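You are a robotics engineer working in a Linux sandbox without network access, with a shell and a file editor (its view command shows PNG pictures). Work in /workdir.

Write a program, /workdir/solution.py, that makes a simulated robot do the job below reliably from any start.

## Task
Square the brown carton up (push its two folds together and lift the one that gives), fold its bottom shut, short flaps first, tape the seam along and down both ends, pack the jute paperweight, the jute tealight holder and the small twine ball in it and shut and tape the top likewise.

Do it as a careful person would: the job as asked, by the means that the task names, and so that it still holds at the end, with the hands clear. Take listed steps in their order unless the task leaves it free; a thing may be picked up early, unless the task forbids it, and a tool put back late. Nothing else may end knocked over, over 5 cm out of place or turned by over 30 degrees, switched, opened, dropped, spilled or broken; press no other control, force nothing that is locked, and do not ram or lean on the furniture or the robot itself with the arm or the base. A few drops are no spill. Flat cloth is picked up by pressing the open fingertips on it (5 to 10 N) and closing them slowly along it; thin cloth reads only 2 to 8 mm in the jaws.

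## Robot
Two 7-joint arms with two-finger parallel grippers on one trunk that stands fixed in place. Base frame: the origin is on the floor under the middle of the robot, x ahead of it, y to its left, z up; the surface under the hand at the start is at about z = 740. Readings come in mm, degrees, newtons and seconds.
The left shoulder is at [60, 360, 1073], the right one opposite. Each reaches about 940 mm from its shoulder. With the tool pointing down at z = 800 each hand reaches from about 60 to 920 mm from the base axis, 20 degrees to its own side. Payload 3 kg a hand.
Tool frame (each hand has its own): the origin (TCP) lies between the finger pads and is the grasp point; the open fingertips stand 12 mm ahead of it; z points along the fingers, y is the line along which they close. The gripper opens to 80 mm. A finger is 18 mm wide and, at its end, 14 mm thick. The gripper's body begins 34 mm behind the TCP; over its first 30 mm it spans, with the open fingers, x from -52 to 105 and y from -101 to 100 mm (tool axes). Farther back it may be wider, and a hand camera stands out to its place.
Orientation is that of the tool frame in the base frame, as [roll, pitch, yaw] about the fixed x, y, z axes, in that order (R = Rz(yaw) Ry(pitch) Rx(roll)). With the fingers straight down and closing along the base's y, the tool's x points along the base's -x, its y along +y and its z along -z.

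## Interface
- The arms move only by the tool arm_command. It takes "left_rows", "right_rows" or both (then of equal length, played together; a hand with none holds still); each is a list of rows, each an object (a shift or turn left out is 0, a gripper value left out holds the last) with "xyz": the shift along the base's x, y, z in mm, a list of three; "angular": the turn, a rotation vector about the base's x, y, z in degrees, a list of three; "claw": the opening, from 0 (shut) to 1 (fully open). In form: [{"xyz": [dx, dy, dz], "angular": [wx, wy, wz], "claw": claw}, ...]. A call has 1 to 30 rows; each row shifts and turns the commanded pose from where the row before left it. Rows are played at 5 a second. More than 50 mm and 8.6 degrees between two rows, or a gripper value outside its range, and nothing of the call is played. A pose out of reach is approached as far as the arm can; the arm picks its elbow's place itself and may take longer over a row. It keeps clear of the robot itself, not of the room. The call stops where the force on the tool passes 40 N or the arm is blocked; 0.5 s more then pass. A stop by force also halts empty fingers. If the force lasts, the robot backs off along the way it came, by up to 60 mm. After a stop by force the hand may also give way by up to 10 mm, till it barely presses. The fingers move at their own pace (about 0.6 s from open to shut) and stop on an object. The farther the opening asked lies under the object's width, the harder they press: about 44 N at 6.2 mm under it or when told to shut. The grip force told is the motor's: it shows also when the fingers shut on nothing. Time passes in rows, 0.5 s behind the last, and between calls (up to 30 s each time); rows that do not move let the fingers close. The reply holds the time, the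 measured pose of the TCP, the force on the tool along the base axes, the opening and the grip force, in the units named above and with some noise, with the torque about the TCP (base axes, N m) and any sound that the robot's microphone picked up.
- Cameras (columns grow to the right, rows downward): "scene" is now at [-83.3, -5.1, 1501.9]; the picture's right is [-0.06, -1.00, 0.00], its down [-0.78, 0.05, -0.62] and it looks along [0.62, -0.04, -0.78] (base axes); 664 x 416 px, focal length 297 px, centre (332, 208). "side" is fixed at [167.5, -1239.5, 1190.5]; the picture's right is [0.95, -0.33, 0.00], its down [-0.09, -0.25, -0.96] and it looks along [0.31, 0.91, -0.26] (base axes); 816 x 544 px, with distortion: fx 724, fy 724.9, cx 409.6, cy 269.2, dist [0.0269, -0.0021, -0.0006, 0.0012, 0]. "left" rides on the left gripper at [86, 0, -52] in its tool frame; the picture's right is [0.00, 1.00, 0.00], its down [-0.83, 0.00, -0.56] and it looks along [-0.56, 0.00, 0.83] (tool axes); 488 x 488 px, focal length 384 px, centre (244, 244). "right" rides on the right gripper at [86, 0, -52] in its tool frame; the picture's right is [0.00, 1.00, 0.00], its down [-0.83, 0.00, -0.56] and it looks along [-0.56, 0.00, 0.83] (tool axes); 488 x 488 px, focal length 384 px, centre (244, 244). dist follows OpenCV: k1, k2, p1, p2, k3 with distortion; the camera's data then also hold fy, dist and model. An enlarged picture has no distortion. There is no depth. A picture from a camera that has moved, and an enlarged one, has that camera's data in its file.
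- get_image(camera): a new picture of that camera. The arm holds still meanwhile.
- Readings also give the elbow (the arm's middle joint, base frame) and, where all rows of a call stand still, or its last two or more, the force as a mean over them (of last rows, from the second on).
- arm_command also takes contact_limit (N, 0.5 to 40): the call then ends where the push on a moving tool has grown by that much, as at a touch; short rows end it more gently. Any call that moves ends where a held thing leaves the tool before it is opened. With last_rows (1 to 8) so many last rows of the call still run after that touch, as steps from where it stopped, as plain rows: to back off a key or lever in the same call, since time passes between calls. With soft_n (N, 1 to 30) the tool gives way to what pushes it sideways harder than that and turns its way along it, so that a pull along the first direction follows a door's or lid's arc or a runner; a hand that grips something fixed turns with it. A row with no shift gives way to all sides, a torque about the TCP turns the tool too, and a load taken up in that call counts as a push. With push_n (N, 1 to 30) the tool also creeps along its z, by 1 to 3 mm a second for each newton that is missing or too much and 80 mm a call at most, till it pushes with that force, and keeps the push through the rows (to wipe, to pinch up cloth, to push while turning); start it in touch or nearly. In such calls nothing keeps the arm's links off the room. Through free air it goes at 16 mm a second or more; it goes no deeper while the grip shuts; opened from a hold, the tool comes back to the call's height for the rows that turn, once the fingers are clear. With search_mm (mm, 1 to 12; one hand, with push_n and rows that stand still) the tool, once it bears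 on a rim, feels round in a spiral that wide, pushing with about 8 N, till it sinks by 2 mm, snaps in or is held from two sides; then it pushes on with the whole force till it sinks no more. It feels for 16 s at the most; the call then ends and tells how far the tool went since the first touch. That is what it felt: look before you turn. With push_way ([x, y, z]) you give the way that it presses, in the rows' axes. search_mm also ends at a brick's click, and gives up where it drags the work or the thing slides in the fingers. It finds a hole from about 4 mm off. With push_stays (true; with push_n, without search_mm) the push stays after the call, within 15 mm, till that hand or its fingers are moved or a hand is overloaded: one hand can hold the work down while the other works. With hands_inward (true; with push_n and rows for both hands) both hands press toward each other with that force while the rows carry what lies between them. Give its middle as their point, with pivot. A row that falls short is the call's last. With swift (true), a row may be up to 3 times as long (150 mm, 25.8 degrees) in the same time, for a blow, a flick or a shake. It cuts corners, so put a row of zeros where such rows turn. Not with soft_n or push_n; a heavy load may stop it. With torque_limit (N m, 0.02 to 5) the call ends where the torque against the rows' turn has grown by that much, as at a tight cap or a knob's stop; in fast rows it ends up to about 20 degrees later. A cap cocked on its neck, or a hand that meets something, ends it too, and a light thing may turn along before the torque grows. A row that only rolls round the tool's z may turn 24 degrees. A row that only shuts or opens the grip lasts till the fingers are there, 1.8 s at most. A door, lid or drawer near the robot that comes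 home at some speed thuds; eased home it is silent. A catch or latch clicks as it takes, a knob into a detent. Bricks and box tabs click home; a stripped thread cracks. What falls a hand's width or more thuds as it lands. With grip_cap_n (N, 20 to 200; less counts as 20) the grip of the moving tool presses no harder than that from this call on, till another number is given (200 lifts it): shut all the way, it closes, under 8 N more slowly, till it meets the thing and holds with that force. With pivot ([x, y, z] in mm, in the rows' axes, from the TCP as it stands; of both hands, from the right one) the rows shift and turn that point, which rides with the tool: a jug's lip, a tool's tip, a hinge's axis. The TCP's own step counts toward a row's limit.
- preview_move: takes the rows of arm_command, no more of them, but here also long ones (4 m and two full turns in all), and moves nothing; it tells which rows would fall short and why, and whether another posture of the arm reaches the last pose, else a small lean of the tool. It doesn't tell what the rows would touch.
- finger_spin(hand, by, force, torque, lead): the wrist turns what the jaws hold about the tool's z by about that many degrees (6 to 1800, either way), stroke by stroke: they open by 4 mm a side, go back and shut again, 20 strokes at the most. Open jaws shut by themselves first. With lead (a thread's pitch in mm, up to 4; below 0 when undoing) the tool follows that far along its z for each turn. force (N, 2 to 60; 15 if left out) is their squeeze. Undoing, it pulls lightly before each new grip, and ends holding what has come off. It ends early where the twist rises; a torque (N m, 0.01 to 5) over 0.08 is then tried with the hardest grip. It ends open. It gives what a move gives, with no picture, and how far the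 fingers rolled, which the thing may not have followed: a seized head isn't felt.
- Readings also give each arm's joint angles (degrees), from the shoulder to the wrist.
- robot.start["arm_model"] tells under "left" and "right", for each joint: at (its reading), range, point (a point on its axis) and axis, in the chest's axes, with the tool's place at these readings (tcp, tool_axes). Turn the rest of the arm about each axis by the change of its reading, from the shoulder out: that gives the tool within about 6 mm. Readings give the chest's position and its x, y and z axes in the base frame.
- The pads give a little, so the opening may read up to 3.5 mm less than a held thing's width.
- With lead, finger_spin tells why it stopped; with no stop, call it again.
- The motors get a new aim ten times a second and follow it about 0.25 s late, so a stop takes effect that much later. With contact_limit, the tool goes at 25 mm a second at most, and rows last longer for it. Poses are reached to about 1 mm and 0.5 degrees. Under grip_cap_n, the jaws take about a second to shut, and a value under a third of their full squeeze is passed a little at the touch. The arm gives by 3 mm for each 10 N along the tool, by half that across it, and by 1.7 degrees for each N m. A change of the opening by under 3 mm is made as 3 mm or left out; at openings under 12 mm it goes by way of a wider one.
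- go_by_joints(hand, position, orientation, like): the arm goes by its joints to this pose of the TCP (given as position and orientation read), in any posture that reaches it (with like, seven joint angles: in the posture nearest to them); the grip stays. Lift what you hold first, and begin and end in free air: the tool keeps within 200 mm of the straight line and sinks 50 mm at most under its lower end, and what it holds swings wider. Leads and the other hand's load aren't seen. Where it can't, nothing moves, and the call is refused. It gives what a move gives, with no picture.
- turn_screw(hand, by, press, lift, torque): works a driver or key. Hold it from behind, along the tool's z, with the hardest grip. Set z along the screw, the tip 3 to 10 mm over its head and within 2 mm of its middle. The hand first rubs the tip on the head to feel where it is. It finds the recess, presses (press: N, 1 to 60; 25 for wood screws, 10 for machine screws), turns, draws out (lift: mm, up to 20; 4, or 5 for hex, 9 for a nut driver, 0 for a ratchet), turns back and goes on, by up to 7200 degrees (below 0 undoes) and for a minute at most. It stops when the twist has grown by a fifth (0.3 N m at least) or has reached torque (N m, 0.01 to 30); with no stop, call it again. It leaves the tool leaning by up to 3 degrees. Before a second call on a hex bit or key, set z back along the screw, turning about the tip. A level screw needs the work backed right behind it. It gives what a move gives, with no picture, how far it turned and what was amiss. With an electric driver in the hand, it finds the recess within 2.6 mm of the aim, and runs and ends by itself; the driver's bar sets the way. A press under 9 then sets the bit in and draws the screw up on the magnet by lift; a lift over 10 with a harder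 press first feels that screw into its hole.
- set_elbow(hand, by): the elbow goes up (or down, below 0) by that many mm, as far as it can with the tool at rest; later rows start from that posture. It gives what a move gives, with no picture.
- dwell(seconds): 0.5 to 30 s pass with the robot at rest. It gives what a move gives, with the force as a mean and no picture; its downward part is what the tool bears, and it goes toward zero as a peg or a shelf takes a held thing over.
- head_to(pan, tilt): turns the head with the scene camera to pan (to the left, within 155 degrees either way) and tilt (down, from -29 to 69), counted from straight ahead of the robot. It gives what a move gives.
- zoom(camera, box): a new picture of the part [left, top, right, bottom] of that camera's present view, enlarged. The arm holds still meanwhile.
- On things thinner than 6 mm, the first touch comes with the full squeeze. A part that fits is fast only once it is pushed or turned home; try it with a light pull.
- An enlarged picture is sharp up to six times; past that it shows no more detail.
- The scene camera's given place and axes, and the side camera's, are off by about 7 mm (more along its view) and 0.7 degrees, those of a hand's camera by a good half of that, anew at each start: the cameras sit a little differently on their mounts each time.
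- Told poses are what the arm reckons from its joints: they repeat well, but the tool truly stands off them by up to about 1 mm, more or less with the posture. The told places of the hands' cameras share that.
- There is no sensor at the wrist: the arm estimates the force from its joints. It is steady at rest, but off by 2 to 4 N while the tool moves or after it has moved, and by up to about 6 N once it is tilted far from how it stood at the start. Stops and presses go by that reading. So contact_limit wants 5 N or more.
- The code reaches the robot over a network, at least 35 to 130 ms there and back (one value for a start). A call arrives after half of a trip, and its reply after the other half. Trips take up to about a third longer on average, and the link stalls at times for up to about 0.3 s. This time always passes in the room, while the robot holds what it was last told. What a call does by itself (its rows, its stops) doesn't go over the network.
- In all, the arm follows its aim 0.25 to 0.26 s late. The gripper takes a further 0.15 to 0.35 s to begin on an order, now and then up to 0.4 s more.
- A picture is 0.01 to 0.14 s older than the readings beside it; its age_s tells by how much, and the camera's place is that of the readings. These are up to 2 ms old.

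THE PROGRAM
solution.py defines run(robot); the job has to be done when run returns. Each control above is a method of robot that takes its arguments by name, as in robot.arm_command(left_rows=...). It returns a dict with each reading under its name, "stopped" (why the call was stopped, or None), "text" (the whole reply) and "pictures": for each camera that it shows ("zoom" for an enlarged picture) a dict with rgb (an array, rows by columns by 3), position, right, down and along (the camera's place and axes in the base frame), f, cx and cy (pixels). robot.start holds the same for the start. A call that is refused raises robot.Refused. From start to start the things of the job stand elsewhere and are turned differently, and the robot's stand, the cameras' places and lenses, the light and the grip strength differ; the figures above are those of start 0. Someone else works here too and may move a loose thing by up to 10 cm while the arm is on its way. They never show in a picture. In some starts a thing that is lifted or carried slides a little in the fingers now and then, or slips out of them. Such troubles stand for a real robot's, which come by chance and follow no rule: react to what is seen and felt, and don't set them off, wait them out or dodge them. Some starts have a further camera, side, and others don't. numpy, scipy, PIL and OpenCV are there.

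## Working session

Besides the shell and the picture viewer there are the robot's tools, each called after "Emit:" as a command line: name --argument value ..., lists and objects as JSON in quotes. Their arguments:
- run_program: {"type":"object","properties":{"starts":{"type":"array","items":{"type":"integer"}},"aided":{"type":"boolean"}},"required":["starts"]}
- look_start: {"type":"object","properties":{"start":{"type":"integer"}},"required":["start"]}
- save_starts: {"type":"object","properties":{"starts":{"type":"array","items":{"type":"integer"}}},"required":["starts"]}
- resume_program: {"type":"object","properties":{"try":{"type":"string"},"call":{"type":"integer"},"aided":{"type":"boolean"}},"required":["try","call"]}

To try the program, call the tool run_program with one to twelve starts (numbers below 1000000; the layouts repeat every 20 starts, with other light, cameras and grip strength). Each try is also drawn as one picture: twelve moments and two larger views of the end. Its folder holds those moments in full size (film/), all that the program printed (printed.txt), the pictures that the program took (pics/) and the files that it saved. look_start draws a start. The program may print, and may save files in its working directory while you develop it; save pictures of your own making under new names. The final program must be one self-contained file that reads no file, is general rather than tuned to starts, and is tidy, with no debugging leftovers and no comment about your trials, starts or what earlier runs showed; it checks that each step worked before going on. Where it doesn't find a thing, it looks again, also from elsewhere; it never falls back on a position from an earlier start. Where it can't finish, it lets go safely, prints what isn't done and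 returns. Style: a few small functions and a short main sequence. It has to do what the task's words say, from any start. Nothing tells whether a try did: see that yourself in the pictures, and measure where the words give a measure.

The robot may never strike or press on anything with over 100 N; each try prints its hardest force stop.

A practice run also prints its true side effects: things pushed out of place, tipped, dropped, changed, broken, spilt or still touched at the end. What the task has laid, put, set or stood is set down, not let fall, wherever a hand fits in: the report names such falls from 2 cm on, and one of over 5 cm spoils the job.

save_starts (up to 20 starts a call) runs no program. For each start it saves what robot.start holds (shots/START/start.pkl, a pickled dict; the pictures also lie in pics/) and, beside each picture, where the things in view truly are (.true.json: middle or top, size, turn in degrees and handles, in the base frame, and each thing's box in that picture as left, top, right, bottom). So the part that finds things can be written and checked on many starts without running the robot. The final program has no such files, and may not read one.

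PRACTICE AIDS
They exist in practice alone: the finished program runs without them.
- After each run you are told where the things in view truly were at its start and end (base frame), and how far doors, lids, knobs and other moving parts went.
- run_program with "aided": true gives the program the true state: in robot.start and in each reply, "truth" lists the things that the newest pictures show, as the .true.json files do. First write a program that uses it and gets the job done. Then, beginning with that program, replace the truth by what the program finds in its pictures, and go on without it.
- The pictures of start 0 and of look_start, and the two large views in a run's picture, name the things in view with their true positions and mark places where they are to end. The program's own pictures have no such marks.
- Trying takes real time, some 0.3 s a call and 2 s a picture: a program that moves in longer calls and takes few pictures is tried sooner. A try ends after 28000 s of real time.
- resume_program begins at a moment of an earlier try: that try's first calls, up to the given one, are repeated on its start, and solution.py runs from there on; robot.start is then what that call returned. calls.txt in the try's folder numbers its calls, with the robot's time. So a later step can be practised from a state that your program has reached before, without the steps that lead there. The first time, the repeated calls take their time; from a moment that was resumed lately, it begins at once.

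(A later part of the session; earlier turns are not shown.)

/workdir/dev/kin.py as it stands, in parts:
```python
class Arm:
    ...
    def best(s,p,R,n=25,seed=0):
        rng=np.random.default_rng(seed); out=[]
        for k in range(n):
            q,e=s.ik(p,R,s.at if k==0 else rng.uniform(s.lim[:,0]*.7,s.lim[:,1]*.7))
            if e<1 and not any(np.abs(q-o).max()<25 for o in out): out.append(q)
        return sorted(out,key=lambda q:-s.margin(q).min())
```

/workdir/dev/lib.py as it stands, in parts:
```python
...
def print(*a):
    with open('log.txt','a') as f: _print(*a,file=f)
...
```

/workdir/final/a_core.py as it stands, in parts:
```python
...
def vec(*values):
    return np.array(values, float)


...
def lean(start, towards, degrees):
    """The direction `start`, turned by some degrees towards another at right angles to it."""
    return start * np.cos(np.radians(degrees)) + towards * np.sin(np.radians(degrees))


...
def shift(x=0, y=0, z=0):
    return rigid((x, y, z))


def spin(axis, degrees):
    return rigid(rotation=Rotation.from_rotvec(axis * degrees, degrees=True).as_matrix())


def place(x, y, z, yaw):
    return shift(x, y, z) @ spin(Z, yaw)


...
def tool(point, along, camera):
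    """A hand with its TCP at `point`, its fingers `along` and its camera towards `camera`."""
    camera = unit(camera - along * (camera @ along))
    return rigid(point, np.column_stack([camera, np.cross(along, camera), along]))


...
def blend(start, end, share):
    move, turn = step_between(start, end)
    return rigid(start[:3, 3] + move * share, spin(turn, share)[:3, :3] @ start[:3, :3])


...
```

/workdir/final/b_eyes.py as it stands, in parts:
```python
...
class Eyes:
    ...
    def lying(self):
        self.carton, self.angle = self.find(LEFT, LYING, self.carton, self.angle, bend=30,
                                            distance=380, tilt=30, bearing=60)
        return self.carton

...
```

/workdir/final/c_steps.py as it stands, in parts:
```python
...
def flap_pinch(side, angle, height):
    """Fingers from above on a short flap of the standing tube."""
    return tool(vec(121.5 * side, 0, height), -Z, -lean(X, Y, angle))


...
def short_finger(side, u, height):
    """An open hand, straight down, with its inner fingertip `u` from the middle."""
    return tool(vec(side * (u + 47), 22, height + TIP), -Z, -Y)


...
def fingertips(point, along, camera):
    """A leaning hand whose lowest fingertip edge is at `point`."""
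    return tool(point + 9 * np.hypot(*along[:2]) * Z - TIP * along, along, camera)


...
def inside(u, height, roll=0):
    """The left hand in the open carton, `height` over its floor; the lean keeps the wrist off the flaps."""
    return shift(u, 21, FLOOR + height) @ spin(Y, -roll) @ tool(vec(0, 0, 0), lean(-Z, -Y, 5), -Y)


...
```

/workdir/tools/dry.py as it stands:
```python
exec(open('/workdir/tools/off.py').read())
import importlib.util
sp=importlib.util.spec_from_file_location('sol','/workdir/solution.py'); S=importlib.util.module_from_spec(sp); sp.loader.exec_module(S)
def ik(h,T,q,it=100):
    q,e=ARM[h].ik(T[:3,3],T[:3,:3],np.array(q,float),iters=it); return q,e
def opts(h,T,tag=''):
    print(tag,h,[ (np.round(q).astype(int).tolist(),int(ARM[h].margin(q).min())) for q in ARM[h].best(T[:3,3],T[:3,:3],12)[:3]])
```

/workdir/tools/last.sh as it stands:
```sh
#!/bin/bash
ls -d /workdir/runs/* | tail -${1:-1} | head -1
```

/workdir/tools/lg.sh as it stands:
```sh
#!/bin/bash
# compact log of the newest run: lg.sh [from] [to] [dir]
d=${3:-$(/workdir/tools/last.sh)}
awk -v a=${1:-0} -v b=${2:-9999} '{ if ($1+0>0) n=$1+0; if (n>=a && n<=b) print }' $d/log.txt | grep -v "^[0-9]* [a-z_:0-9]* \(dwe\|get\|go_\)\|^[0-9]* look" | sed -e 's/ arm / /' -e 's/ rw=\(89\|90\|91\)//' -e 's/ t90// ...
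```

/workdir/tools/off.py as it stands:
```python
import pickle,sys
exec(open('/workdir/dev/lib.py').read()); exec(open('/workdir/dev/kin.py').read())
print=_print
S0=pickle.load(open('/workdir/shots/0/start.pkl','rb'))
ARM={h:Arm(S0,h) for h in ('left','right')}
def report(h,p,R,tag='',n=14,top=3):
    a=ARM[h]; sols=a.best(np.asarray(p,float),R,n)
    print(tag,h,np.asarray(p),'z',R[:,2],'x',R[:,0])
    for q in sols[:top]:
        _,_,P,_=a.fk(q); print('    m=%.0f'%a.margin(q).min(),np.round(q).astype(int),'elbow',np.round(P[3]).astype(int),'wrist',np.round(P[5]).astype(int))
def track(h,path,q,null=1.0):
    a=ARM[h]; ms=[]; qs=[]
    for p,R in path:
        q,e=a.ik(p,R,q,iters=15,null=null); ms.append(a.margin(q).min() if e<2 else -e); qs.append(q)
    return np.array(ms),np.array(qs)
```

View /workdir/runs/049_start1/film.png

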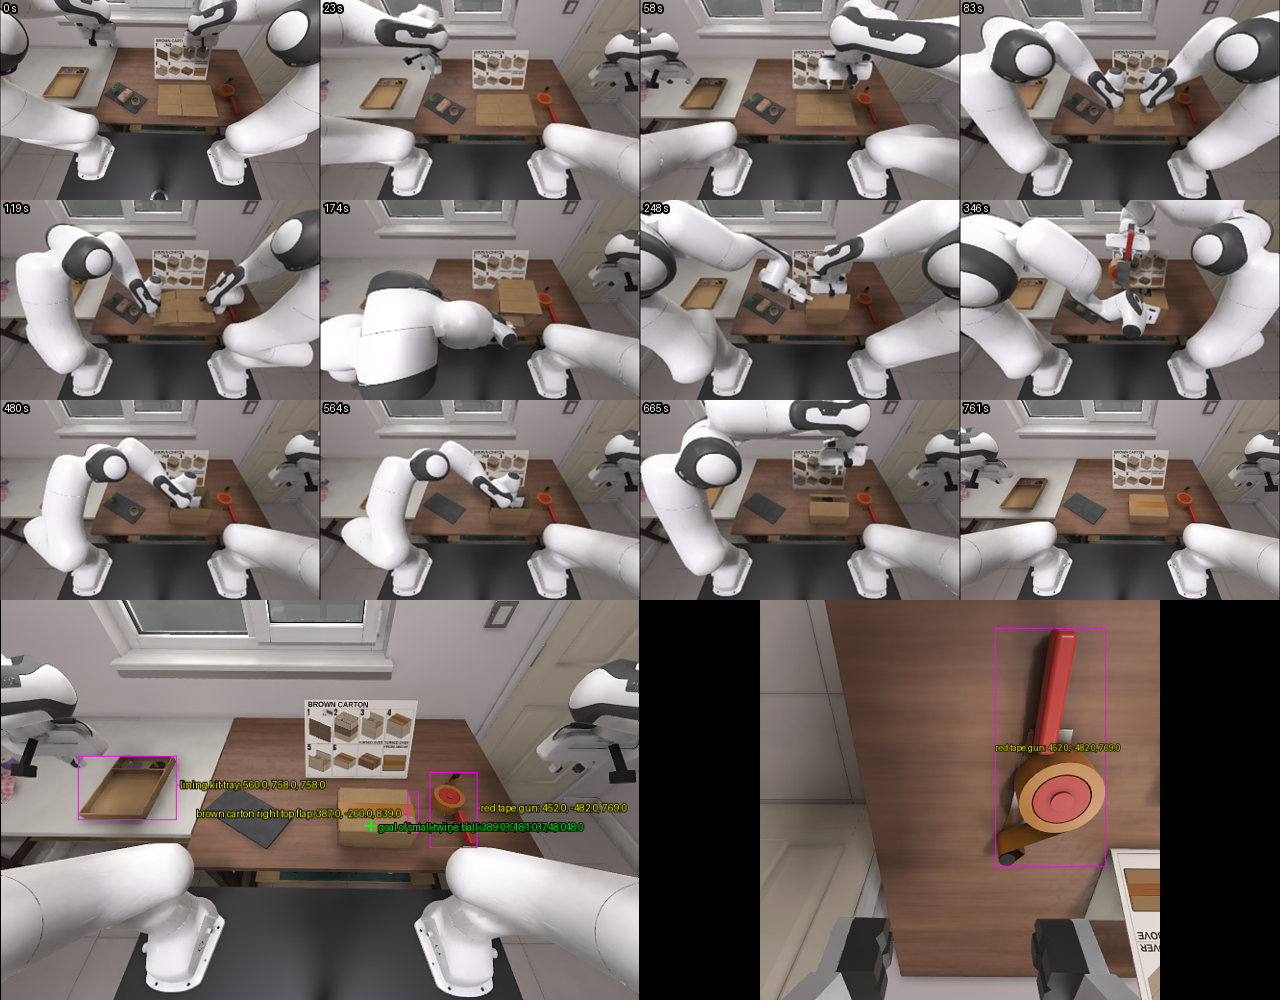

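```bash
cd /workdir && cp solution.py dev/sol_049.py; tools/lg.sh 92 243 | grep -v "fit\|fold_\|== step" | cut -c1-130 | sed 's/ | $//' | head -90
```

```text
96 stand_up:519 L[248 -88 1047] F[4 0 0] w40.0 | C[416 -190 742] y-90 t0
97 stand_up:520 L[248 -89 847] F[3 0 0] w40.0 
98 stand_up:521 L[290 -80 805] F[2 0 0] w40.0 | C[423 -189 742] y-93 t0
99 stand_up:522 L[290 -79 805] F[3 0 1] w2.9 | C[424 -189 742] y-93 t0
100 stand_up:526 L[368 -31 1017] F[0 -2 1] w2.6 | C[322 -138 876] y-82 t89
102 stand_up:529 L[369 -32 1016] F[-1 -1 25] w2.6 | Ftf=4 C[321 -139 876] y-82
   pressed 0.0
103 stand_up:531 L[369 -32 1016] F[0 -2 0] w31.7 | C[322 -138 876] y-82
104 stand_up:532 L[402 -39 1042] F[0 -2 1] w31.7 
105 stand_up:533 L[402 -39 1080] F[0 -1 -1] w31.7 
110 set_square:546 L[392 -37 1088] F[2 -1 0] w39.8 R[424 -278 1086] F[1 0 0] w40.0 | rw=69 C[322 -138 876] y-82
111 set_square:547 L[391 -36 990] F[1 0 1] w39.8 R[425 -278 988] F[0 0 1] w40.0 
112 set_square:548 L[391 -36 990] F[1 0 0] w3.4 R[424 -278 988] F[0 1 1] w3.4 | rw=70 C[322 -139 876] y-82
113 set_square:550 L[385 -36 990] F[1 -1 0] w3.4 R[385 -279 989] F[1 -1 0] w3.4 | C[297 -158 877] y-90
114 set_square:552 L[385 -36 990] F[1 0 0] w32.5 R[385 -279 988] F[0 -1 1] w32.5 | C[297 -157 876] y-90
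115 set_square:553 L[386 -36 1088] F[0 -2 1] w32.5 R[385 -280 1087] F[2 0 -1] w32.5 
116 set_square:554 R[385 -280 1086] F[1 0 0] w32.5 
152 hold_shut:671 L[376 -158 1210] F[0 0 1] w0.0 
154 hold_shut:674 L[318 -120 1004] F[4 0 2] w0.0 
156 hold_shut:676 L[327 -120 945] F[4 1 7] w0.0 | bbf=51 Fbf=86 C[301 -151 876] y-90
157 hold_shut:677 L[327 -120 943] F[4 1 8] w0.0 | bbf=51 C[301 -151 876] y-90
158 hold_shut:677 L[327 -120 942] F[5 0 11] w0.0 
159 hold_shut:677 L[327 -120 942] F[5 0 11] w0.0 
   pressed 5.0
163 take_gun:651 R[409 -497 923] F[-1 0 1] w44.2 
164 take_gun:652 R[409 -497 853] F[0 0 1] w44.2 
165 take_gun:653 R[409 -497 776] F[0 0 1] w44.2 
166 take_gun:654 R[409 -497 773] F[1 0 1] w44.2 
167 take_gun:655 R[409 -497 773] F[1 -1 0] w22.1 
169 take_gun:658 R[409 -497 922] F[0 -1 -4] w22.1 
170 roll:683 R[388 11 1059] F[1 2 -4] w22.1 | bbf=51 C[300 -151 876] y-90
172 roll:683 R[391 4 1060] F[0 3 -4] w22.1 
174 press:688 R[390 -1 1060] F[1 3 -4] w22.1 
175 press:688 R[390 -5 1060] F[1 5 -3] w22.1 
176 press:688 R[390 -7 1060] F[1 6 -2] w22.1 
   pressed 12.7
177 roll:683 R[389 -7 1108] F[3 5 -5] w22.1 | bbf=51 C[300 -151 876] y-90 HEARD rip
178 roll:683 R[402 -28 1187] F[2 4 -4] w22.1 | bbf=51 C[300 -151 876] y-90
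180 roll:683 R[390 -28 1131] F[2 2 0] w22.1 | bbf=86 C[300 -151 876] y-90
181 lay_tape:699 R[389 -29 1128] F[2 2 0] w22.1 | bbf=88 C[300 -151 876] y-90
182 lay_tape:699 R[389 -28 1126] F[2 2 1] w22.1 | C[300 -151 876] y-90
183 lay_tape:699 R[389 -28 1126] F[2 2 7] w22.1 | C[300 -151 876] y-90 HEARD rip
   pressed 7.2
184 roll:683 R[386 -261 1126] F[2 4 7] w22.1 | C[300 -151 876] y-90 HEARD rip, rip, rip, rip
185 roll:683 R[386 -269 1126] F[2 5 7] w22.1 | C[300 -151 876] y-90
186 roll:683 R[385 -402 1074] F[3 2 -2] w22.1 
188 press:688 R[385 -397 1074] F[3 2 -3] w22.1 
189 press:688 R[385 -393 1074] F[2 0 -3] w22.1 
190 press:688 R[385 -391 1074] F[2 -2 -3] w22.1 | C[300 -151 876] y-90 HEARD rip
191 press:688 R[385 -390 1074] F[2 -2 -2] w22.1 | C[300 -151 876] y-90
192 press:688 R[385 -389 1074] F[2 -3 -2] w22.1 
193 press:688 R[385 -389 1074] F[2 -3 -2] w22.1 
   pressed 14.0
194 roll:683 R[386 -388 1027] F[3 0 -3] w22.4 | C[300 -151 876] y-90 HEARD rip
195 roll:683 R[386 -371 1037] F[3 -3 -5] w22.4 | C[300 -151 876] y-90 HEARD snap
196 roll:683 R[385 -430 1037] F[2 3 -4] w22.4 | C[300 -151 876] y-90
197 roll:683 R[385 -463 1215] F[4 2 -5] w22.4 
198 put_gun_back:663 R[409 -498 792] F[0 -2 -4] w22.1 
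199 put_gun_back:664 R[409 -497 773] F[0 0 -1] w22.1 
200 put_gun_back:665 R[409 -497 772] F[0 -1 0] w43.9 
201 put_gun_back:666 R[409 -497 1080] F[-1 -1 0] w43.9 
203 tape:746 L[307 -60 1082] F[4 1 -1] w0.0 
204 tape:747 L[307 -60 1082] F[4 1 -1] w0.0 
209 turn_over:768 L[411 105 1072] F[1 -2 2] w40.0 R[407 -409 1072] F[-1 -1 0] w40.0 
210 turn_over:769 L[390 -3 848] F[2 -1 3] w40.0 R[385 -302 848] F[3 0 0] w40.0 
212 turn_over:772 L[389 -15 848] F[2 12 4] w40.0 R[387 -290 848] F[2 -11 0] w40.0 | C[301 -152 876] y-90
213 turn_over:773 L[384 -21 926] F[1 13 0] w40.0 R[384 -295 925] F[1 -13 -1] w40.3 | C[470 -157 963] y-90 t135
214 turn_over:773 L[386 -20 835] F[2 10 2] w40.0 R[386 -294 836] F[1 -9 1] w40.3 | C[473 -157 801] y-90
215 turn_over:774 L[384 -10 828] F[3 -2 2] w40.0 R[386 -306 828] F[2 2 0] w40.0 | C[472 -157 792] y-90
216 turn_over:775 L[407 99 1071] F[1 0 -2] w40.0 R[407 -414 1072] F[0 0 -2] w40.0 
217 turn_over:776 L[407 99 1079] F[2 -1 -1] w40.0 R[408 -414 1079] F[1 0 -2] w40.0 
226 pack:797 L[429 269 907] F[0 -2 1] w80.1 |
227 pack:798 L[429 269 776] F[1 0 2] w80.1 
228 pack:799 L[429 269 776] F[2 -1 1] w52.3 
229 pack:801 L[408 -156 1008] F[2 -1 -1] w52.3 
231 pack:804 L[409 -179 784] F[0 1 -1] w52.3 | pap[410 -180 773]
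232 pack:805 L[408 -180 781] F[1 1 0] w52.3 | pap[410 -180 771]
233 pack:805 L[408 -180 779] F[1 1 1] w52.3 | pap[410 -180 768]
234 pack:805 L[408 -180 776] F[0 1 2] w52.3 | pap[410 -180 765]
235 pack:805 L[408 -180 774] F[0 1 3] w52.3 | pap[410 -180 763]
236 pack:805 L[408 -180 774] F[0 2 7] w52.3 
   pressed 12.4
237 pack:806 L[408 -180 774] F[0 0 3] w62.1 | pap[410 -179 762]
238 pack:807 L[409 -177 802] F[0 -1 0] w62.1 
239 pack:809 L[409 -177 802] F[0 0 0] w0.0 
240 pack:810 L[409 -162 780] F[2 1 0] w0.0 | pap[411 -203 763]
241 pack:812 L[409 -162 780] F[2 0 -1] w79.8 | pap[410 -243 764]
242 pack:813 L[409 -162 780] F[2 0 -1] w59.8 
243 pack:814 L[408 -159 1007] F[1 0 -1] w59.8 | pap[410 -241 764]
```

```bash
cd /workdir && awk '$1>=241 && $1<=296' runs/049_start1/log.txt | grep -v "^ \|^=\|dwe" | cut -c1-150 | awk 'NR<=7 || NR>14' | head -34; cat > /tmp/t5.py <<'EOF'
exec(open('/workdir/tools/dry.py').read())
for x,y in ((370,-30),(370,-120),(420,-190),(420,-260)):
  for tau in (45,38,32):
    wall=S.lean(S.X,S.Z,75); p=S.place(x,y,740,-90)@S.tool(S.vec(-121.5,-126,2)+75*wall,S.lean(S.Y,-wall,tau),-wall)@S.shift(z=-50)
    opts('left',p,f'{x} {y} {tau}')
EOF
python3 /tmp/t5.py | cut -c1-130; grep "^9[78] " runs/049_start1/joints.txt
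```

```text
241 pack:812 arm L[409 -162 780] F[2 0 -1] w79.8 | pap[410 -243 764]
242 pack:813 arm L[409 -162 780] F[2 0 -1] w59.8 | pap[410 -243 764]
243 pack:814 arm L[408 -159 1007] F[1 0 -1] w59.8 | pap[410 -241 764]
244 look:338 arm L[381 -160 1160] F[1 -1 -1] w79.8 | pap[410 -241 764]
246 view:331 get | pap[410 -241 764] C[474 -180 792] y-91 t90
247 look:338 arm L[406 268 980] F[0 -3 0] w79.8 | pap[410 -241 764] C[474 -180 792] y-91 t90
249 view:331 get | pap[410 -241 764]
259 pack:805 arm L[411 -160 783] F[1 0 0] w55.1 | pap[410 -241 764] tea[411 -161 776]
260 pack:805 arm L[411 -161 782] F[1 0 -1] w55.1 | pap[410 -241 764] tea[411 -161 774]
261 pack:805 arm L[411 -161 779] F[1 1 0] w55.1 | pap[410 -241 764] tea[411 -161 772]
262 pack:805 arm L[411 -161 777] F[2 0 0] w55.1 | pap[410 -241 764] tea[411 -161 770]
263 pack:805 arm L[411 -160 775] F[2 0 0] w55.1 | pap[410 -241 764] tea[411 -161 768]
264 pack:805 arm L[411 -161 775] F[1 0 3] w55.1 | pap[410 -241 764] tea[411 -161 767]
265 pack:806 arm L[411 -160 773] F[0 0 1] w61.9 | pap[410 -241 764] tea[411 -162 766]
266 pack:807 arm L[411 -162 811] F[2 -1 0] w61.9 | pap[410 -241 764] tea[411 -162 766]
267 pack:809 arm L[411 -162 811] F[2 0 0] w0.0 | pap[410 -241 764] tea[411 -162 766]
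268 pack:810 arm L[411 -178 789] F[0 -2 1] w0.0 | pap[411 -231 764] tea[412 -138 767]
269 pack:812 arm L[410 -178 789] F[0 -2 1] w79.8 | pap[410 -260 764] tea[414 -96 767]
270 pack:813 arm L[410 -178 789] F[0 -2 1] w59.8 | pap[410 -260 764] tea[414 -96 767]
271 pack:814 arm L[411 -180 1008] F[0 -1 0] w59.8 | pap[410 -260 764] tea[414 -96 767]
272 look:338 arm L[383 -179 1160] F[0 -2 1] w79.8 | pap[410 -260 764] tea[414 -96 767]
274 view:331 get | pap[410 -260 764] tea[414 -96 767] C[474 -182 792] y-92 t90
275 look:338 arm L[408 269 980] F[2 -1 0] w79.8 | pap[410 -260 764] tea[414 -96 767] C[474 -182 792] y-92 t90
277 view:331 get | pap[410 -260 764] tea[414 -96 767]
278 look:338 arm L[464 355 980] F[0 -1 -1] w79.8 | pap[410 -260 764] tea[414 -96 767]
280 view:331 get | pap[410 -260 764] tea[414 -96 767]
281 pack:797 arm L[487 352 907] F[0 -2 2] w79.8 | pap[410 -260 764] tea[414 -96 767]
282 pack:798 arm L[487 354 776] F[1 -1 1] w79.8 | pap[410 -260 764] tea[414 -96 767]
283 pack:799 arm L[487 354 776] F[1 -1 1] w46.0 | pap[410 -260 764] tea[414 -96 767]
284 pack:801 arm L[412 -183 1008] F[1 0 0] w46.0 | pap[410 -260 764] tea[414 -96 767]
286 pack:804 arm L[410 -182 784] F[1 -1 1] w46.0 | pap[410 -260 764] tea[414 -96 767] twi[406 -182 777]
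287 pack:805 arm L[409 -182 781] F[1 -1 1] w46.0 | pap[410 -260 764] tea[414 -96 767] twi[406 -182 775]
288 pack:805 arm L[410 -182 780] F[0 -1 1] w46.0 | pap[410 -260 764] tea[414 -96 767] twi[406 -182 773]
289 pack:805 arm L[410 -182 777] F[-1 -1 0] w46.0 | pap[410 -260 764] tea[414 -96 767] twi[406 -182 771]
370 -30 45 left [([1, -57, 108, 165, 33, 27, 66], 9)]
370 -30 38 left [([5, -64, 113, 164, 35, 28, 70], 9)]
370 -30 32 left [([7, -69, 117, 164, 35, 29, 74], 10), ([13, 30, 73, 158, -88, 88, -209], 0)]
370 -120 45 left [([-11, -57, 109, 150, 21, 31, 72], 24), ([161, 39, -71, 150, -17, 30, 99], 3)]
370 -120 38 left [([-8, -64, 111, 150, 21, 31, 76], 24)]
370 -120 32 left [([-6, -69, 113, 150, 20, 31, 80], 24)]
420 -190 45 left [([-28, -57, 112, 136, 12, 31, 74], 37), ([146, 46, -65, 137, -10, 30, 89], 18)]
420 -190 38 left [([-25, -64, 113, 137, 12, 29, 77], 35), ([151, 54, -66, 137, -8, 29, 92], 13)]
420 -190 32 left [([-22, -69, 113, 137, 11, 29, 81], 29), ([154, 60, -66, 138, -8, 29, 95], 10)]
420 -260 45 left [([-34, -64, 114, 122, 18, 39, 70], 34), ([136, 49, -58, 122, -10, 38, 89], 27), ([86, 28, -6, 118, -57, 56, 117]
420 -260 38 left [([-33, -65, 115, 123, 8, 36, 79], 33), ([142, 56, -61, 123, -10, 36, 92], 22)]
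420 -260 32 left [([-30, -70, 114, 124, 6, 35, 83], 29), ([145, 61, -62, 123, -11, 36, 95], 18)]
97 [123.0, 25.2, -44.1, 135.9, -48.6, 40.1, 118.5] [-13.2, -33.8, -24.0, 147.2, -14.3, 64.9, -27.3]
98 [119.3, 34.8, -45.8, 134.7, -48.6, 30.0, 118.8] [-13.2, -33.8, -24.0, 147.3, -14.3, 64.8, -27.3]
```

```bash
cd /workdir && cat > /tmp/t5.py <<'EOF'
exec(open('/workdir/tools/dry.py').read())
X,Y,Z=S.X,S.Y,S.Z
def path(x,y,wx,wy,tau,w=80):
    wall=S.lean(X,Z,75); lying=S.place(x,y,740,-90); pinch=S.tool(S.vec(-121.5,-125,2)+w*wall,S.lean(Y,-wall,tau),-wall)
    clear=lying@pinch@S.shift(z=-60); edge=S.shift(y=136); goal=S.place(wx,wy,740,-90)@S.shift(-85*wall[0],-85*wall[2],0)
    P=[S.shift(z=h)@clear for h in (200,150,100,50,0)]+[S.shift(z=18*s)@S.blend(lying@edge,goal,s)@S.spin(X,-90*s)@np.linalg.inv(edge)@pinch for s in np.linspace(0,1,19)]
    return P+[P[-1]@S.shift(z=-50)]
for x,y,wx,wy in ((370,-110,385,-100),(415,-190,385,-160),(450,-330,385,-320),(540,-290,475,-260),(550,-320,640,-300),(540,-200,530,-170)):
  for tau in (35,25):
    P=path(x,y,wx,wy,tau); o=[]
    for q0 in ([-25,-64,113,137,12,29,77],[119,35,-46,135,-49,30,119]):
        q,e=ik('left',P[0],q0,300); ms,qs=track('left',[(p[:3,3],p[:3,:3]) for p in P],q)
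        o.append('%s min %d@%d end %s'%(np.round(qs[0]).astype(int).tolist(),ms.min(),ms.argmin(),np.round(qs[-1]).astype(int).tolist()))
    print(x,y,wx,tau,*o,sep=' | ')
EOF
python3 /tmp/t5.py | sed 's/, /,/g'; grep "^\(50\|53\) " runs/046_start1/joints.txt;  grep "^100 " runs/049_start1/joints.txt
```

```text
370 | -110 | 385 | 35 | [17,-54,71,151,-9,50,76] min 18@9 end [-11,18,55,105,3,95,31] | [17,-53,71,151,-9,50,76] min 18@9 end [-11,18,55,105,3,95,31]
370 | -110 | 385 | 25 | [17,-59,77,154,-12,47,82] min 16@10 end [-14,6,56,113,7,86,26] | [17,-59,77,154,-13,47,82] min 16@10 end [-14,6,56,113,7,86,26]
415 | -190 | 385 | 35 | [-5,-52,83,137,-7,47,73] min 30@5 end [-84,-37,110,92,40,111,6] | [45,-4,40,133,-58,72,108] min -70@5 end [62,19,-23,95,21,100,21]
415 | -190 | 385 | 25 | [-4,-58,86,141,-11,42,79] min 21@5 end [-13,21,65,105,-3,86,40] | [61,-1,28,135,-68,77,116] min -101@5 end [70,11,-27,104,16,89,24]
450 | -330 | 385 | 35 | [-34,-54,101,107,-4,53,71] min 26@5 end [-104,-60,118,46,64,125,26] | [110,22,-30,104,-50,69,98] min 14@3 end [56,47,-10,50,27,113,37]
450 | -330 | 385 | 25 | [-31,-59,100,111,-11,48,78] min 21@5 end [-91,-52,115,64,55,112,21] | [116,24,-34,107,-58,69,105] min 8@2 end [64,36,-16,67,23,99,34]
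540 | -290 | 475 | 35 | [-40,-52,99,114,-7,43,67] min -6@24 end [-128,-66,132,20,61,131,29] | [104,19,-34,110,-55,60,96] min -3@24 end [43,61,0,23,19,125,35]
540 | -290 | 475 | 25 | [-37,-58,98,118,-12,36,75] min 19@5 end [-103,-55,115,57,54,115,14] | [111,20,-39,113,-65,60,105] min 6@2 end [56,40,-18,60,23,104,26]
550 | -320 | 640 | 35 | [-46,-53,103,106,-6,45,67] min -261@24 end [-142,-60,164,28,15,117,28] | [110,27,-43,103,-47,57,91] min -162@24 end [33,60,14,33,3,116,31]
550 | -320 | 640 | 25 | [-42,-59,101,111,-12,39,75] min -122@24 end [-134,-56,160,37,26,111,19] | [128,38,-63,108,-44,48,94] min -118@24 end [36,60,12,29,1,110,30]
540 | -200 | 530 | 35 | [-27,-49,88,132,-10,34,68] min 29@5 end [-122,-61,118,41,56,130,9] | [74,3,-3,127,-67,63,103] min -27@4 end [43,50,-17,44,23,120,19]
540 | -200 | 530 | 25 | [-25,-58,89,136,-13,27,75] min 18@5 end [-106,-52,114,65,47,113,3] | [75,3,-2,130,-78,67,112] min -88@5 end [48,35,-16,68,17,102,18]
50 [-24.6, -46.3, 106.1, 140.0, -4.2, 34.2, 80.7] [-13.5, -33.7, -23.7, 147.2, -14.5, 65.1, -27.3]
53 [-7.6, 38.8, 59.5, 95.5, -5.7, 100.4, 41.1] [-13.5, -33.7, -23.6, 147.2, -14.5, 65.0, -27.3]
100 [84.1, 26.4, -48.4, 100.8, 33.6, 106.4, 14.7] [-13.2, -33.8, -24.0, 147.3, -14.3, 64.8, -27.3]
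```

```bash
cd /workdir && cat > /tmp/t5.py <<'EOF'
exec(open('/workdir/tools/dry.py').read())
X,Y,Z=S.X,S.Y,S.Z
def path(side,x,y,wx,wy,tau,w=80):
    wall=S.lean(X,Z,75); lying=S.place(x,y,740,-90); pinch=S.tool(S.vec(121.5*side,-125,2)+w*wall,S.lean(Y,-wall,tau),-wall)
    clear=lying@pinch@S.shift(z=-60); edge=S.shift(y=136); goal=S.place(wx,wy,740,-90)@S.shift(-85*wall[0],-85*wall[2],0)
    P=[S.shift(z=h)@clear for h in (200,150,100,50,0)]+[S.shift(z=18*s)@S.blend(lying@edge,goal,s)@S.spin(X,-90*s)@np.linalg.inv(edge)@pinch for s in np.linspace(0,1,19)]
    return P+[P[-1]@S.shift(z=-50)]
for x,y,wx,wy in ((370,-110,385,-100),(415,-190,385,-160),(420,-240,385,-210),(450,-330,385,-320),(540,-290,475,-260),(550,-320,640,-300),(510,-280,600,-250),(540,-200,530,-170)):
  for tau in (35,25):
    P=path(1,x,y,wx,wy,tau); o=[]; seen=[]
    for q0 in ARM['right'].best(P[4][:3,3],P[4][:3,:3],10)[:3]:
        q,e=ik('right',P[0],q0,300); ms,qs=track('right',[(p[:3,3],p[:3,:3]) for p in P],q)
        o.append('%s min %d@%d'%(np.round(qs[0]).astype(int).tolist(),ms.min(),ms.argmin()))
    print(x,y,wx,tau,*o,sep=' | ')
EOF
python3 /tmp/t5.py | sed 's/, /,/g'
```

```text
370 | -110 | 385 | 35
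370 | -110 | 385 | 25 | [-40,33,164,171,142,-33,-1] min -623@24
415 | -190 | 385 | 35
415 | -190 | 385 | 25
420 | -240 | 385 | 35
420 | -240 | 385 | 25
450 | -330 | 385 | 35
450 | -330 | 385 | 25
540 | -290 | 475 | 35
540 | -290 | 475 | 25
550 | -320 | 640 | 35
550 | -320 | 640 | 25
510 | -280 | 600 | 35 | [-12,-46,-47,172,-130,-25,88] min -46@2
510 | -280 | 600 | 25 | [-5,-60,-71,174,-135,-13,76] min -99@1
540 | -200 | 530 | 35
540 | -200 | 530 | 25
```

```bash
cd /workdir && cat > /tmp/t5.py <<'EOF'
exec(open('/workdir/tools/dry.py').read())
X,Y,Z=S.X,S.Y,S.Z
def path(x,y,wx,wy,tau,w=80):
    wall=S.lean(X,Z,75); lying=S.place(x,y,740,-90); pinch=S.tool(S.vec(-121.5,-125,2)+w*wall,S.lean(Y,-wall,tau),-wall)
    clear=lying@pinch@S.shift(z=-60); edge=S.shift(y=136); goal=S.place(wx,wy,740,-90)@S.shift(-85*wall[0],-85*wall[2],0)
    P=[S.shift(z=h)@clear for h in (200,150,100,50,0)]+[S.shift(z=18*s)@S.blend(lying@edge,goal,s)@S.spin(X,-90*s)@np.linalg.inv(edge)@pinch for s in np.linspace(0,1,19)]
    return P+[S.shift(z=30)@P[-1]]
for x,y,wx,wy in ((370,-110,385,-100),(420,-240,385,-210),(450,-330,385,-320),(540,-290,475,-260),(550,-320,640,-300),(550,-320,610,-300),(510,-280,600,-250),(540,-200,530,-170)):
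  o=[]
  for tau in (35,25,15,5,-5):
    P=path(x,y,wx,wy,tau,100)
    q,e=ik('left',P[0],[-25,-60,100,130,-10,35,75],300); ms,qs=track('left',[(p[:3,3],p[:3,:3]) for p in P],q,null=.3)
    o.append('%d: %d@%d q4=%d q6=%d'%(tau,ms.min(),ms.argmin(),qs[:,3].min(),qs[:,5].min()))
  print(x,y,wx,*o,sep=' | ')
for wx,wy in ((640,-305),(645,-280),(600,-255)):
    box=S.place(wx,wy,927,-90)
    for tag,p in (('pinch',S.flap_pinch(-1,90,160)),('short',S.short_finger(-1,66,146)),('short',S.short_finger(-1,66,-30)),('strad',S.fingertips(S.vec(-35,0,150),S.lean(-Z,X,20),-X)),('inside',S.shift(z=-83.5)@S.inside(20,28)),('inside',S.shift(z=-83.5)@S.inside(0,260))):
        opts('left',box@p,f'{wx} {tag}')
EOF
python3 /tmp/t5.py | sed 's/, /,/g' | cut -c1-150
```

```text
370 | -110 | 385 | 35: 18@8 q4=107 q6=22 | 25: 16@9 q4=114 q6=22 | 15: 14@10 q4=122 q6=21 | 5: 11@5 q4=129 q6=19 | -5: 3@5 q4=136 q6=16
420 | -240 | 385 | 35: 33@5 q4=85 q6=29 | 25: 25@5 q4=94 q6=27 | 15: 17@5 q4=103 q6=25 | 5: 9@5 q4=111 q6=23 | -5: 2@5 q4=119 q6=20
450 | -330 | 385 | 35: 28@5 q4=53 q6=37 | 25: 23@5 q4=67 q6=35 | 15: 16@5 q4=78 q6=33 | 5: 10@5 q4=88 q6=30 | -5: 4@5 q4=97 q6=27
540 | -290 | 475 | 35: 29@5 q4=38 q6=26 | 25: 22@5 q4=60 q6=24 | 15: 13@5 q4=74 q6=21 | 5: 5@5 q4=86 q6=18 | -5: -5@5 q4=96 q6=14
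550 | -320 | 640 | 35: -224@24 q4=24 q6=30 | 25: -140@24 q4=19 q6=27 | 15: -78@24 q4=17 q6=23 | 5: -41@24 q4=12 q6=19 | -5: -6@24 q4=21 q6=15
550 | -320 | 610 | 35: -212@24 q4=24 q6=30 | 25: -119@24 q4=15 q6=27 | 15: -88@24 q4=24 q6=24 | 5: -22@24 q4=15 q6=20 | -5: 0@5 q4=49 q6=15
510 | -280 | 600 | 35: -125@23 q4=13 q6=27 | 25: -54@24 q4=21 q6=24 | 15: -17@24 q4=17 q6=20 | 5: 6@5 q4=52 q6=16 | -5: -2@5 q4=70 q6=12
540 | -200 | 530 | 35: 33@5 q4=50 q6=15 | 25: 22@5 q4=68 q6=12 | 15: 11@5 q4=81 q6=9 | 5: 0@5 q4=93 q6=5 | -5: -35@5 q4=103 q6=1
640 pinch left []
640 short left []
640 short left []
640 strad left []
640 inside left []
640 inside left []
645 pinch left []
645 short left []
645 short left [([39,67,5,36,-4,77,42],29),([-123,-77,121,32,57,86,30],21)]
645 strad left []
645 inside left []
645 inside left []
600 pinch left [([33,36,14,65,-9,80,46],58),([-101,-55,110,62,50,91,23],44)]
600 short left [([35,43,12,53,-8,84,45],47),([-109,-59,112,50,53,95,25],39)]
600 short left [([36,48,9,71,-8,62,45],51),([-104,-65,119,68,55,75,20],33)]
600 strad left [([32,40,19,64,2,63,-46],58),([57,40,-21,63,30,67,-57],57),([-102,-56,112,60,69,82,-67],42)]
600 inside left []
600 inside left []
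```

```bash
cd /workdir && cat final/a_core.py
```

```text
"""Square a flat carton up, shut and tape its bottom, pack three things, shut and tape its top.

Poses are 4 x 4 matrices in mm. A carton's frame has x along its seam (to the robot's right),
y across it (away from the robot) and z up; a gun's has its origin in the roller, x from the
handle to the roller and y towards the roll of tape.
"""
import cv2
import numpy as np
from scipy.optimize import least_squares
from scipy.spatial.transform import Rotation

X, Y, Z = np.eye(3)
LEFT, RIGHT = HANDS = ("left", "right")
SIDE = {LEFT: -1, RIGHT: 1}

TABLE = 740.0
LONG, SHORT, WALL, FLAP = 240.0, 170.0, 101.0, 85.0
END, FLANK = 123.5, 88.5                    # from the carton's middle to its outer faces
RIM_BOTTOM, RIM_TOP = 927.0, 843.5          # height of the long flaps' creases, on end and upright
GUN_HEIGHT = TABLE + 30.5                   # of the roller's middle when the gun lies on the table
CROSSWISE_REACH = 525.0                     # the farthest carton that the gun can cross from left to right
TIP, ROLLER = 12.0, 12.5                    # fingertips ahead of the TCP; radius of the gun's roller


class Trouble(Exception):
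    """A step did not go as it should."""


def require(condition, complaint):
    if not condition:
        raise Trouble(complaint)


# ---------------------------------------------------------------- geometry

def vec(*values):
    return np.array(values, float)


def unit(vector):
    return vector / np.linalg.norm(vector)


def lean(start, towards, degrees):
    """The direction `start`, turned by some degrees towards another at right angles to it."""
    return start * np.cos(np.radians(degrees)) + towards * np.sin(np.radians(degrees))


def rigid(point=(0, 0, 0), rotation=np.eye(3)):
    pose = np.eye(4)
    pose[:3, :3], pose[:3, 3] = rotation, point
    return pose


def shift(x=0, y=0, z=0):
    return rigid((x, y, z))


def spin(axis, degrees):
    return rigid(rotation=Rotation.from_rotvec(axis * degrees, degrees=True).as_matrix())


def place(x, y, z, yaw):
    return shift(x, y, z) @ spin(Z, yaw)


def yaw_of(pose):
    return np.degrees(np.arctan2(pose[1, 0], pose[0, 0]))


def tool(point, along, camera):
    """A hand with its TCP at `point`, its fingers `along` and its camera towards `camera`."""
    camera = unit(camera - along * (camera @ along))
    return rigid(point, np.column_stack([camera, np.cross(along, camera), along]))


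def step_between(start, end):
    """The shift and the rotation vector (degrees) from one pose to another."""
    turn = Rotation.from_matrix(end[:3, :3] @ start[:3, :3].T)
    return end[:3, 3] - start[:3, 3], turn.as_rotvec(degrees=True)


def blend(start, end, share):
    move, turn = step_between(start, end)
    return rigid(start[:3, 3] + move * share, spin(turn, share)[:3, :3] @ start[:3, :3])


def both(frame, pose_of, *values, **named):
    """One pose for each hand, from a function of the hand's side."""
    return {hand: frame @ pose_of(SIDE[hand], *values, **named) for hand in HANDS}


# ---------------------------------------------------------------- the arms

PARKED = {hand: tool(vec(350, -600 * SIDE[hand], 1080), -Z, -X) for hand in HANDS}
PARKED_JOINTS = [-13, -33, -25, 148, -15, 63, -27]


class Arms:
    """The robot, moved by absolute poses."""

    def __init__(self, robot):
        self.robot, self.readings, self.aim, self.heard = robot, dict(robot.start), {}, ""
        self.settle()

    def call(self, control, **arguments):
        try:
            reply = getattr(self.robot, control)(**arguments)
        except self.robot.Refused as refusal:
            raise Trouble(f"a move was refused ({refusal})") from None
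        self.readings.update(reply)
        self.heard += reply["text"].partition("heard:")[2].partition("\n")[0]
        return reply

    def pose(self, hand):
        turn = Rotation.from_euler("xyz", self.readings[hand + "_orientation"], degrees=True)
        return rigid(self.readings[hand + "_position"], turn.as_matrix())

    def force(self, hand):
        return vec(*self.readings[hand + "_force"])

    def width(self, hand):
        return self.readings[hand + "_gripper_width"]

    def wait(self, seconds=0.5):
        self.call("dwell", seconds=seconds)

    def settle(self, *hands):
        """Take the measured poses as the aims; only right for hands that touch nothing."""
        self.wait()
        self.aim.update({hand: self.pose(hand) for hand in hands or HANDS})

    def grip(self, opening, *hands, force=200):
        rows = {hand + "_rows": [{"claw": opening / 80}] for hand in hands}
        self.call("arm_command", **rows, grip_cap_n=force)

    def move(self, *stages, step=40, turn=7, jaws=None, **options):
        """Go in straight lines through stages, each {hand: pose}, by `step` mm a row at most."""
        aims, rows = dict(self.aim), []
        for stage in stages:
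            steps = {hand: step_between(aims[hand], pose) for hand, pose in stage.items()}
            count = int(np.ceil(max(max(np.linalg.norm(move) / step, np.linalg.norm(by) / turn, 0.1)
                                    for move, by in steps.values())))
            rows += [{hand: {"xyz": (move / count).tolist(), "angular": (by / count).tolist()}
                      for hand, (move, by) in steps.items()}] * count
            aims.update(stage)
        hands = [hand for hand in HANDS if any(hand in stage for stage in stages)]
        claw = {} if jaws is None else {"claw": jaws / 80}
        for first in range(0, len(rows), 30):
            played = {hand + "_rows": [{**row.get(hand, {}), **claw} for row in rows[first:first + 30]]
                      for hand in hands}
            stopped = self.call("arm_command", **played, **options)["stopped"]
            if stopped:
                break
        if stopped or "push_n" in options:
            aims.update({hand: self.pose(hand) for hand in hands})
        self.aim = aims
        require(not stopped or "contact_limit" in options, f"the arm was stopped ({stopped})")
        for hand in hands:
            move, by = step_between(self.aim[hand], self.pose(hand))
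            require(np.linalg.norm(move) < 15 and np.linalg.norm(by) < 8, f"the {hand} hand fell short")
        return stopped

    def go(self, hand, *poses, **options):
        return self.move(*({hand: pose} for pose in poses), **options)

    def rise(self, height, *hands, **options):
        self.move({hand: shift(z=height) @ self.aim[hand] for hand in hands}, **options)

    def press(self, hand, way, give, point=(0, 0, 0), reach=25):
        """Push along `way` till a point that rides with the tool lags `give` mm behind its aim.

        The lag tells small forces better than the force reading. Returns how far the aim went.
        """
        start, depth = self.aim[hand], 0.0
        while True:
            missing = give - way @ ((self.aim[hand] - self.pose(hand)) @ vec(*point, 1))[:3]
            if missing < 0.5:
                return depth
            depth += missing
            require(depth < reach, f"the {hand} hand met nothing to press on")
            self.go(hand, rigid(way * depth) @ start, step=3)

    def swing(self, hand, pose, joints):
        """Go to a pose in free air by the joints, in the posture nearest to `joints`."""
        angles = Rotation.from_matrix(pose[:3, :3]).as_euler("xyz", degrees=True)
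        self.call("go_by_joints", hand=hand, position=pose[:3, 3].tolist(),
                  orientation=angles.tolist(), like=joints)
        self.aim[hand] = self.pose(hand)

    def park(self, *hands):
        """Go straight up over everything on the table, then aside."""
        self.move({hand: shift(z=max(0, 1080 - self.aim[hand][2, 3])) @ self.aim[hand] for hand in hands})
        for hand in hands:
            self.swing(hand, PARKED[hand], PARKED_JOINTS)
```

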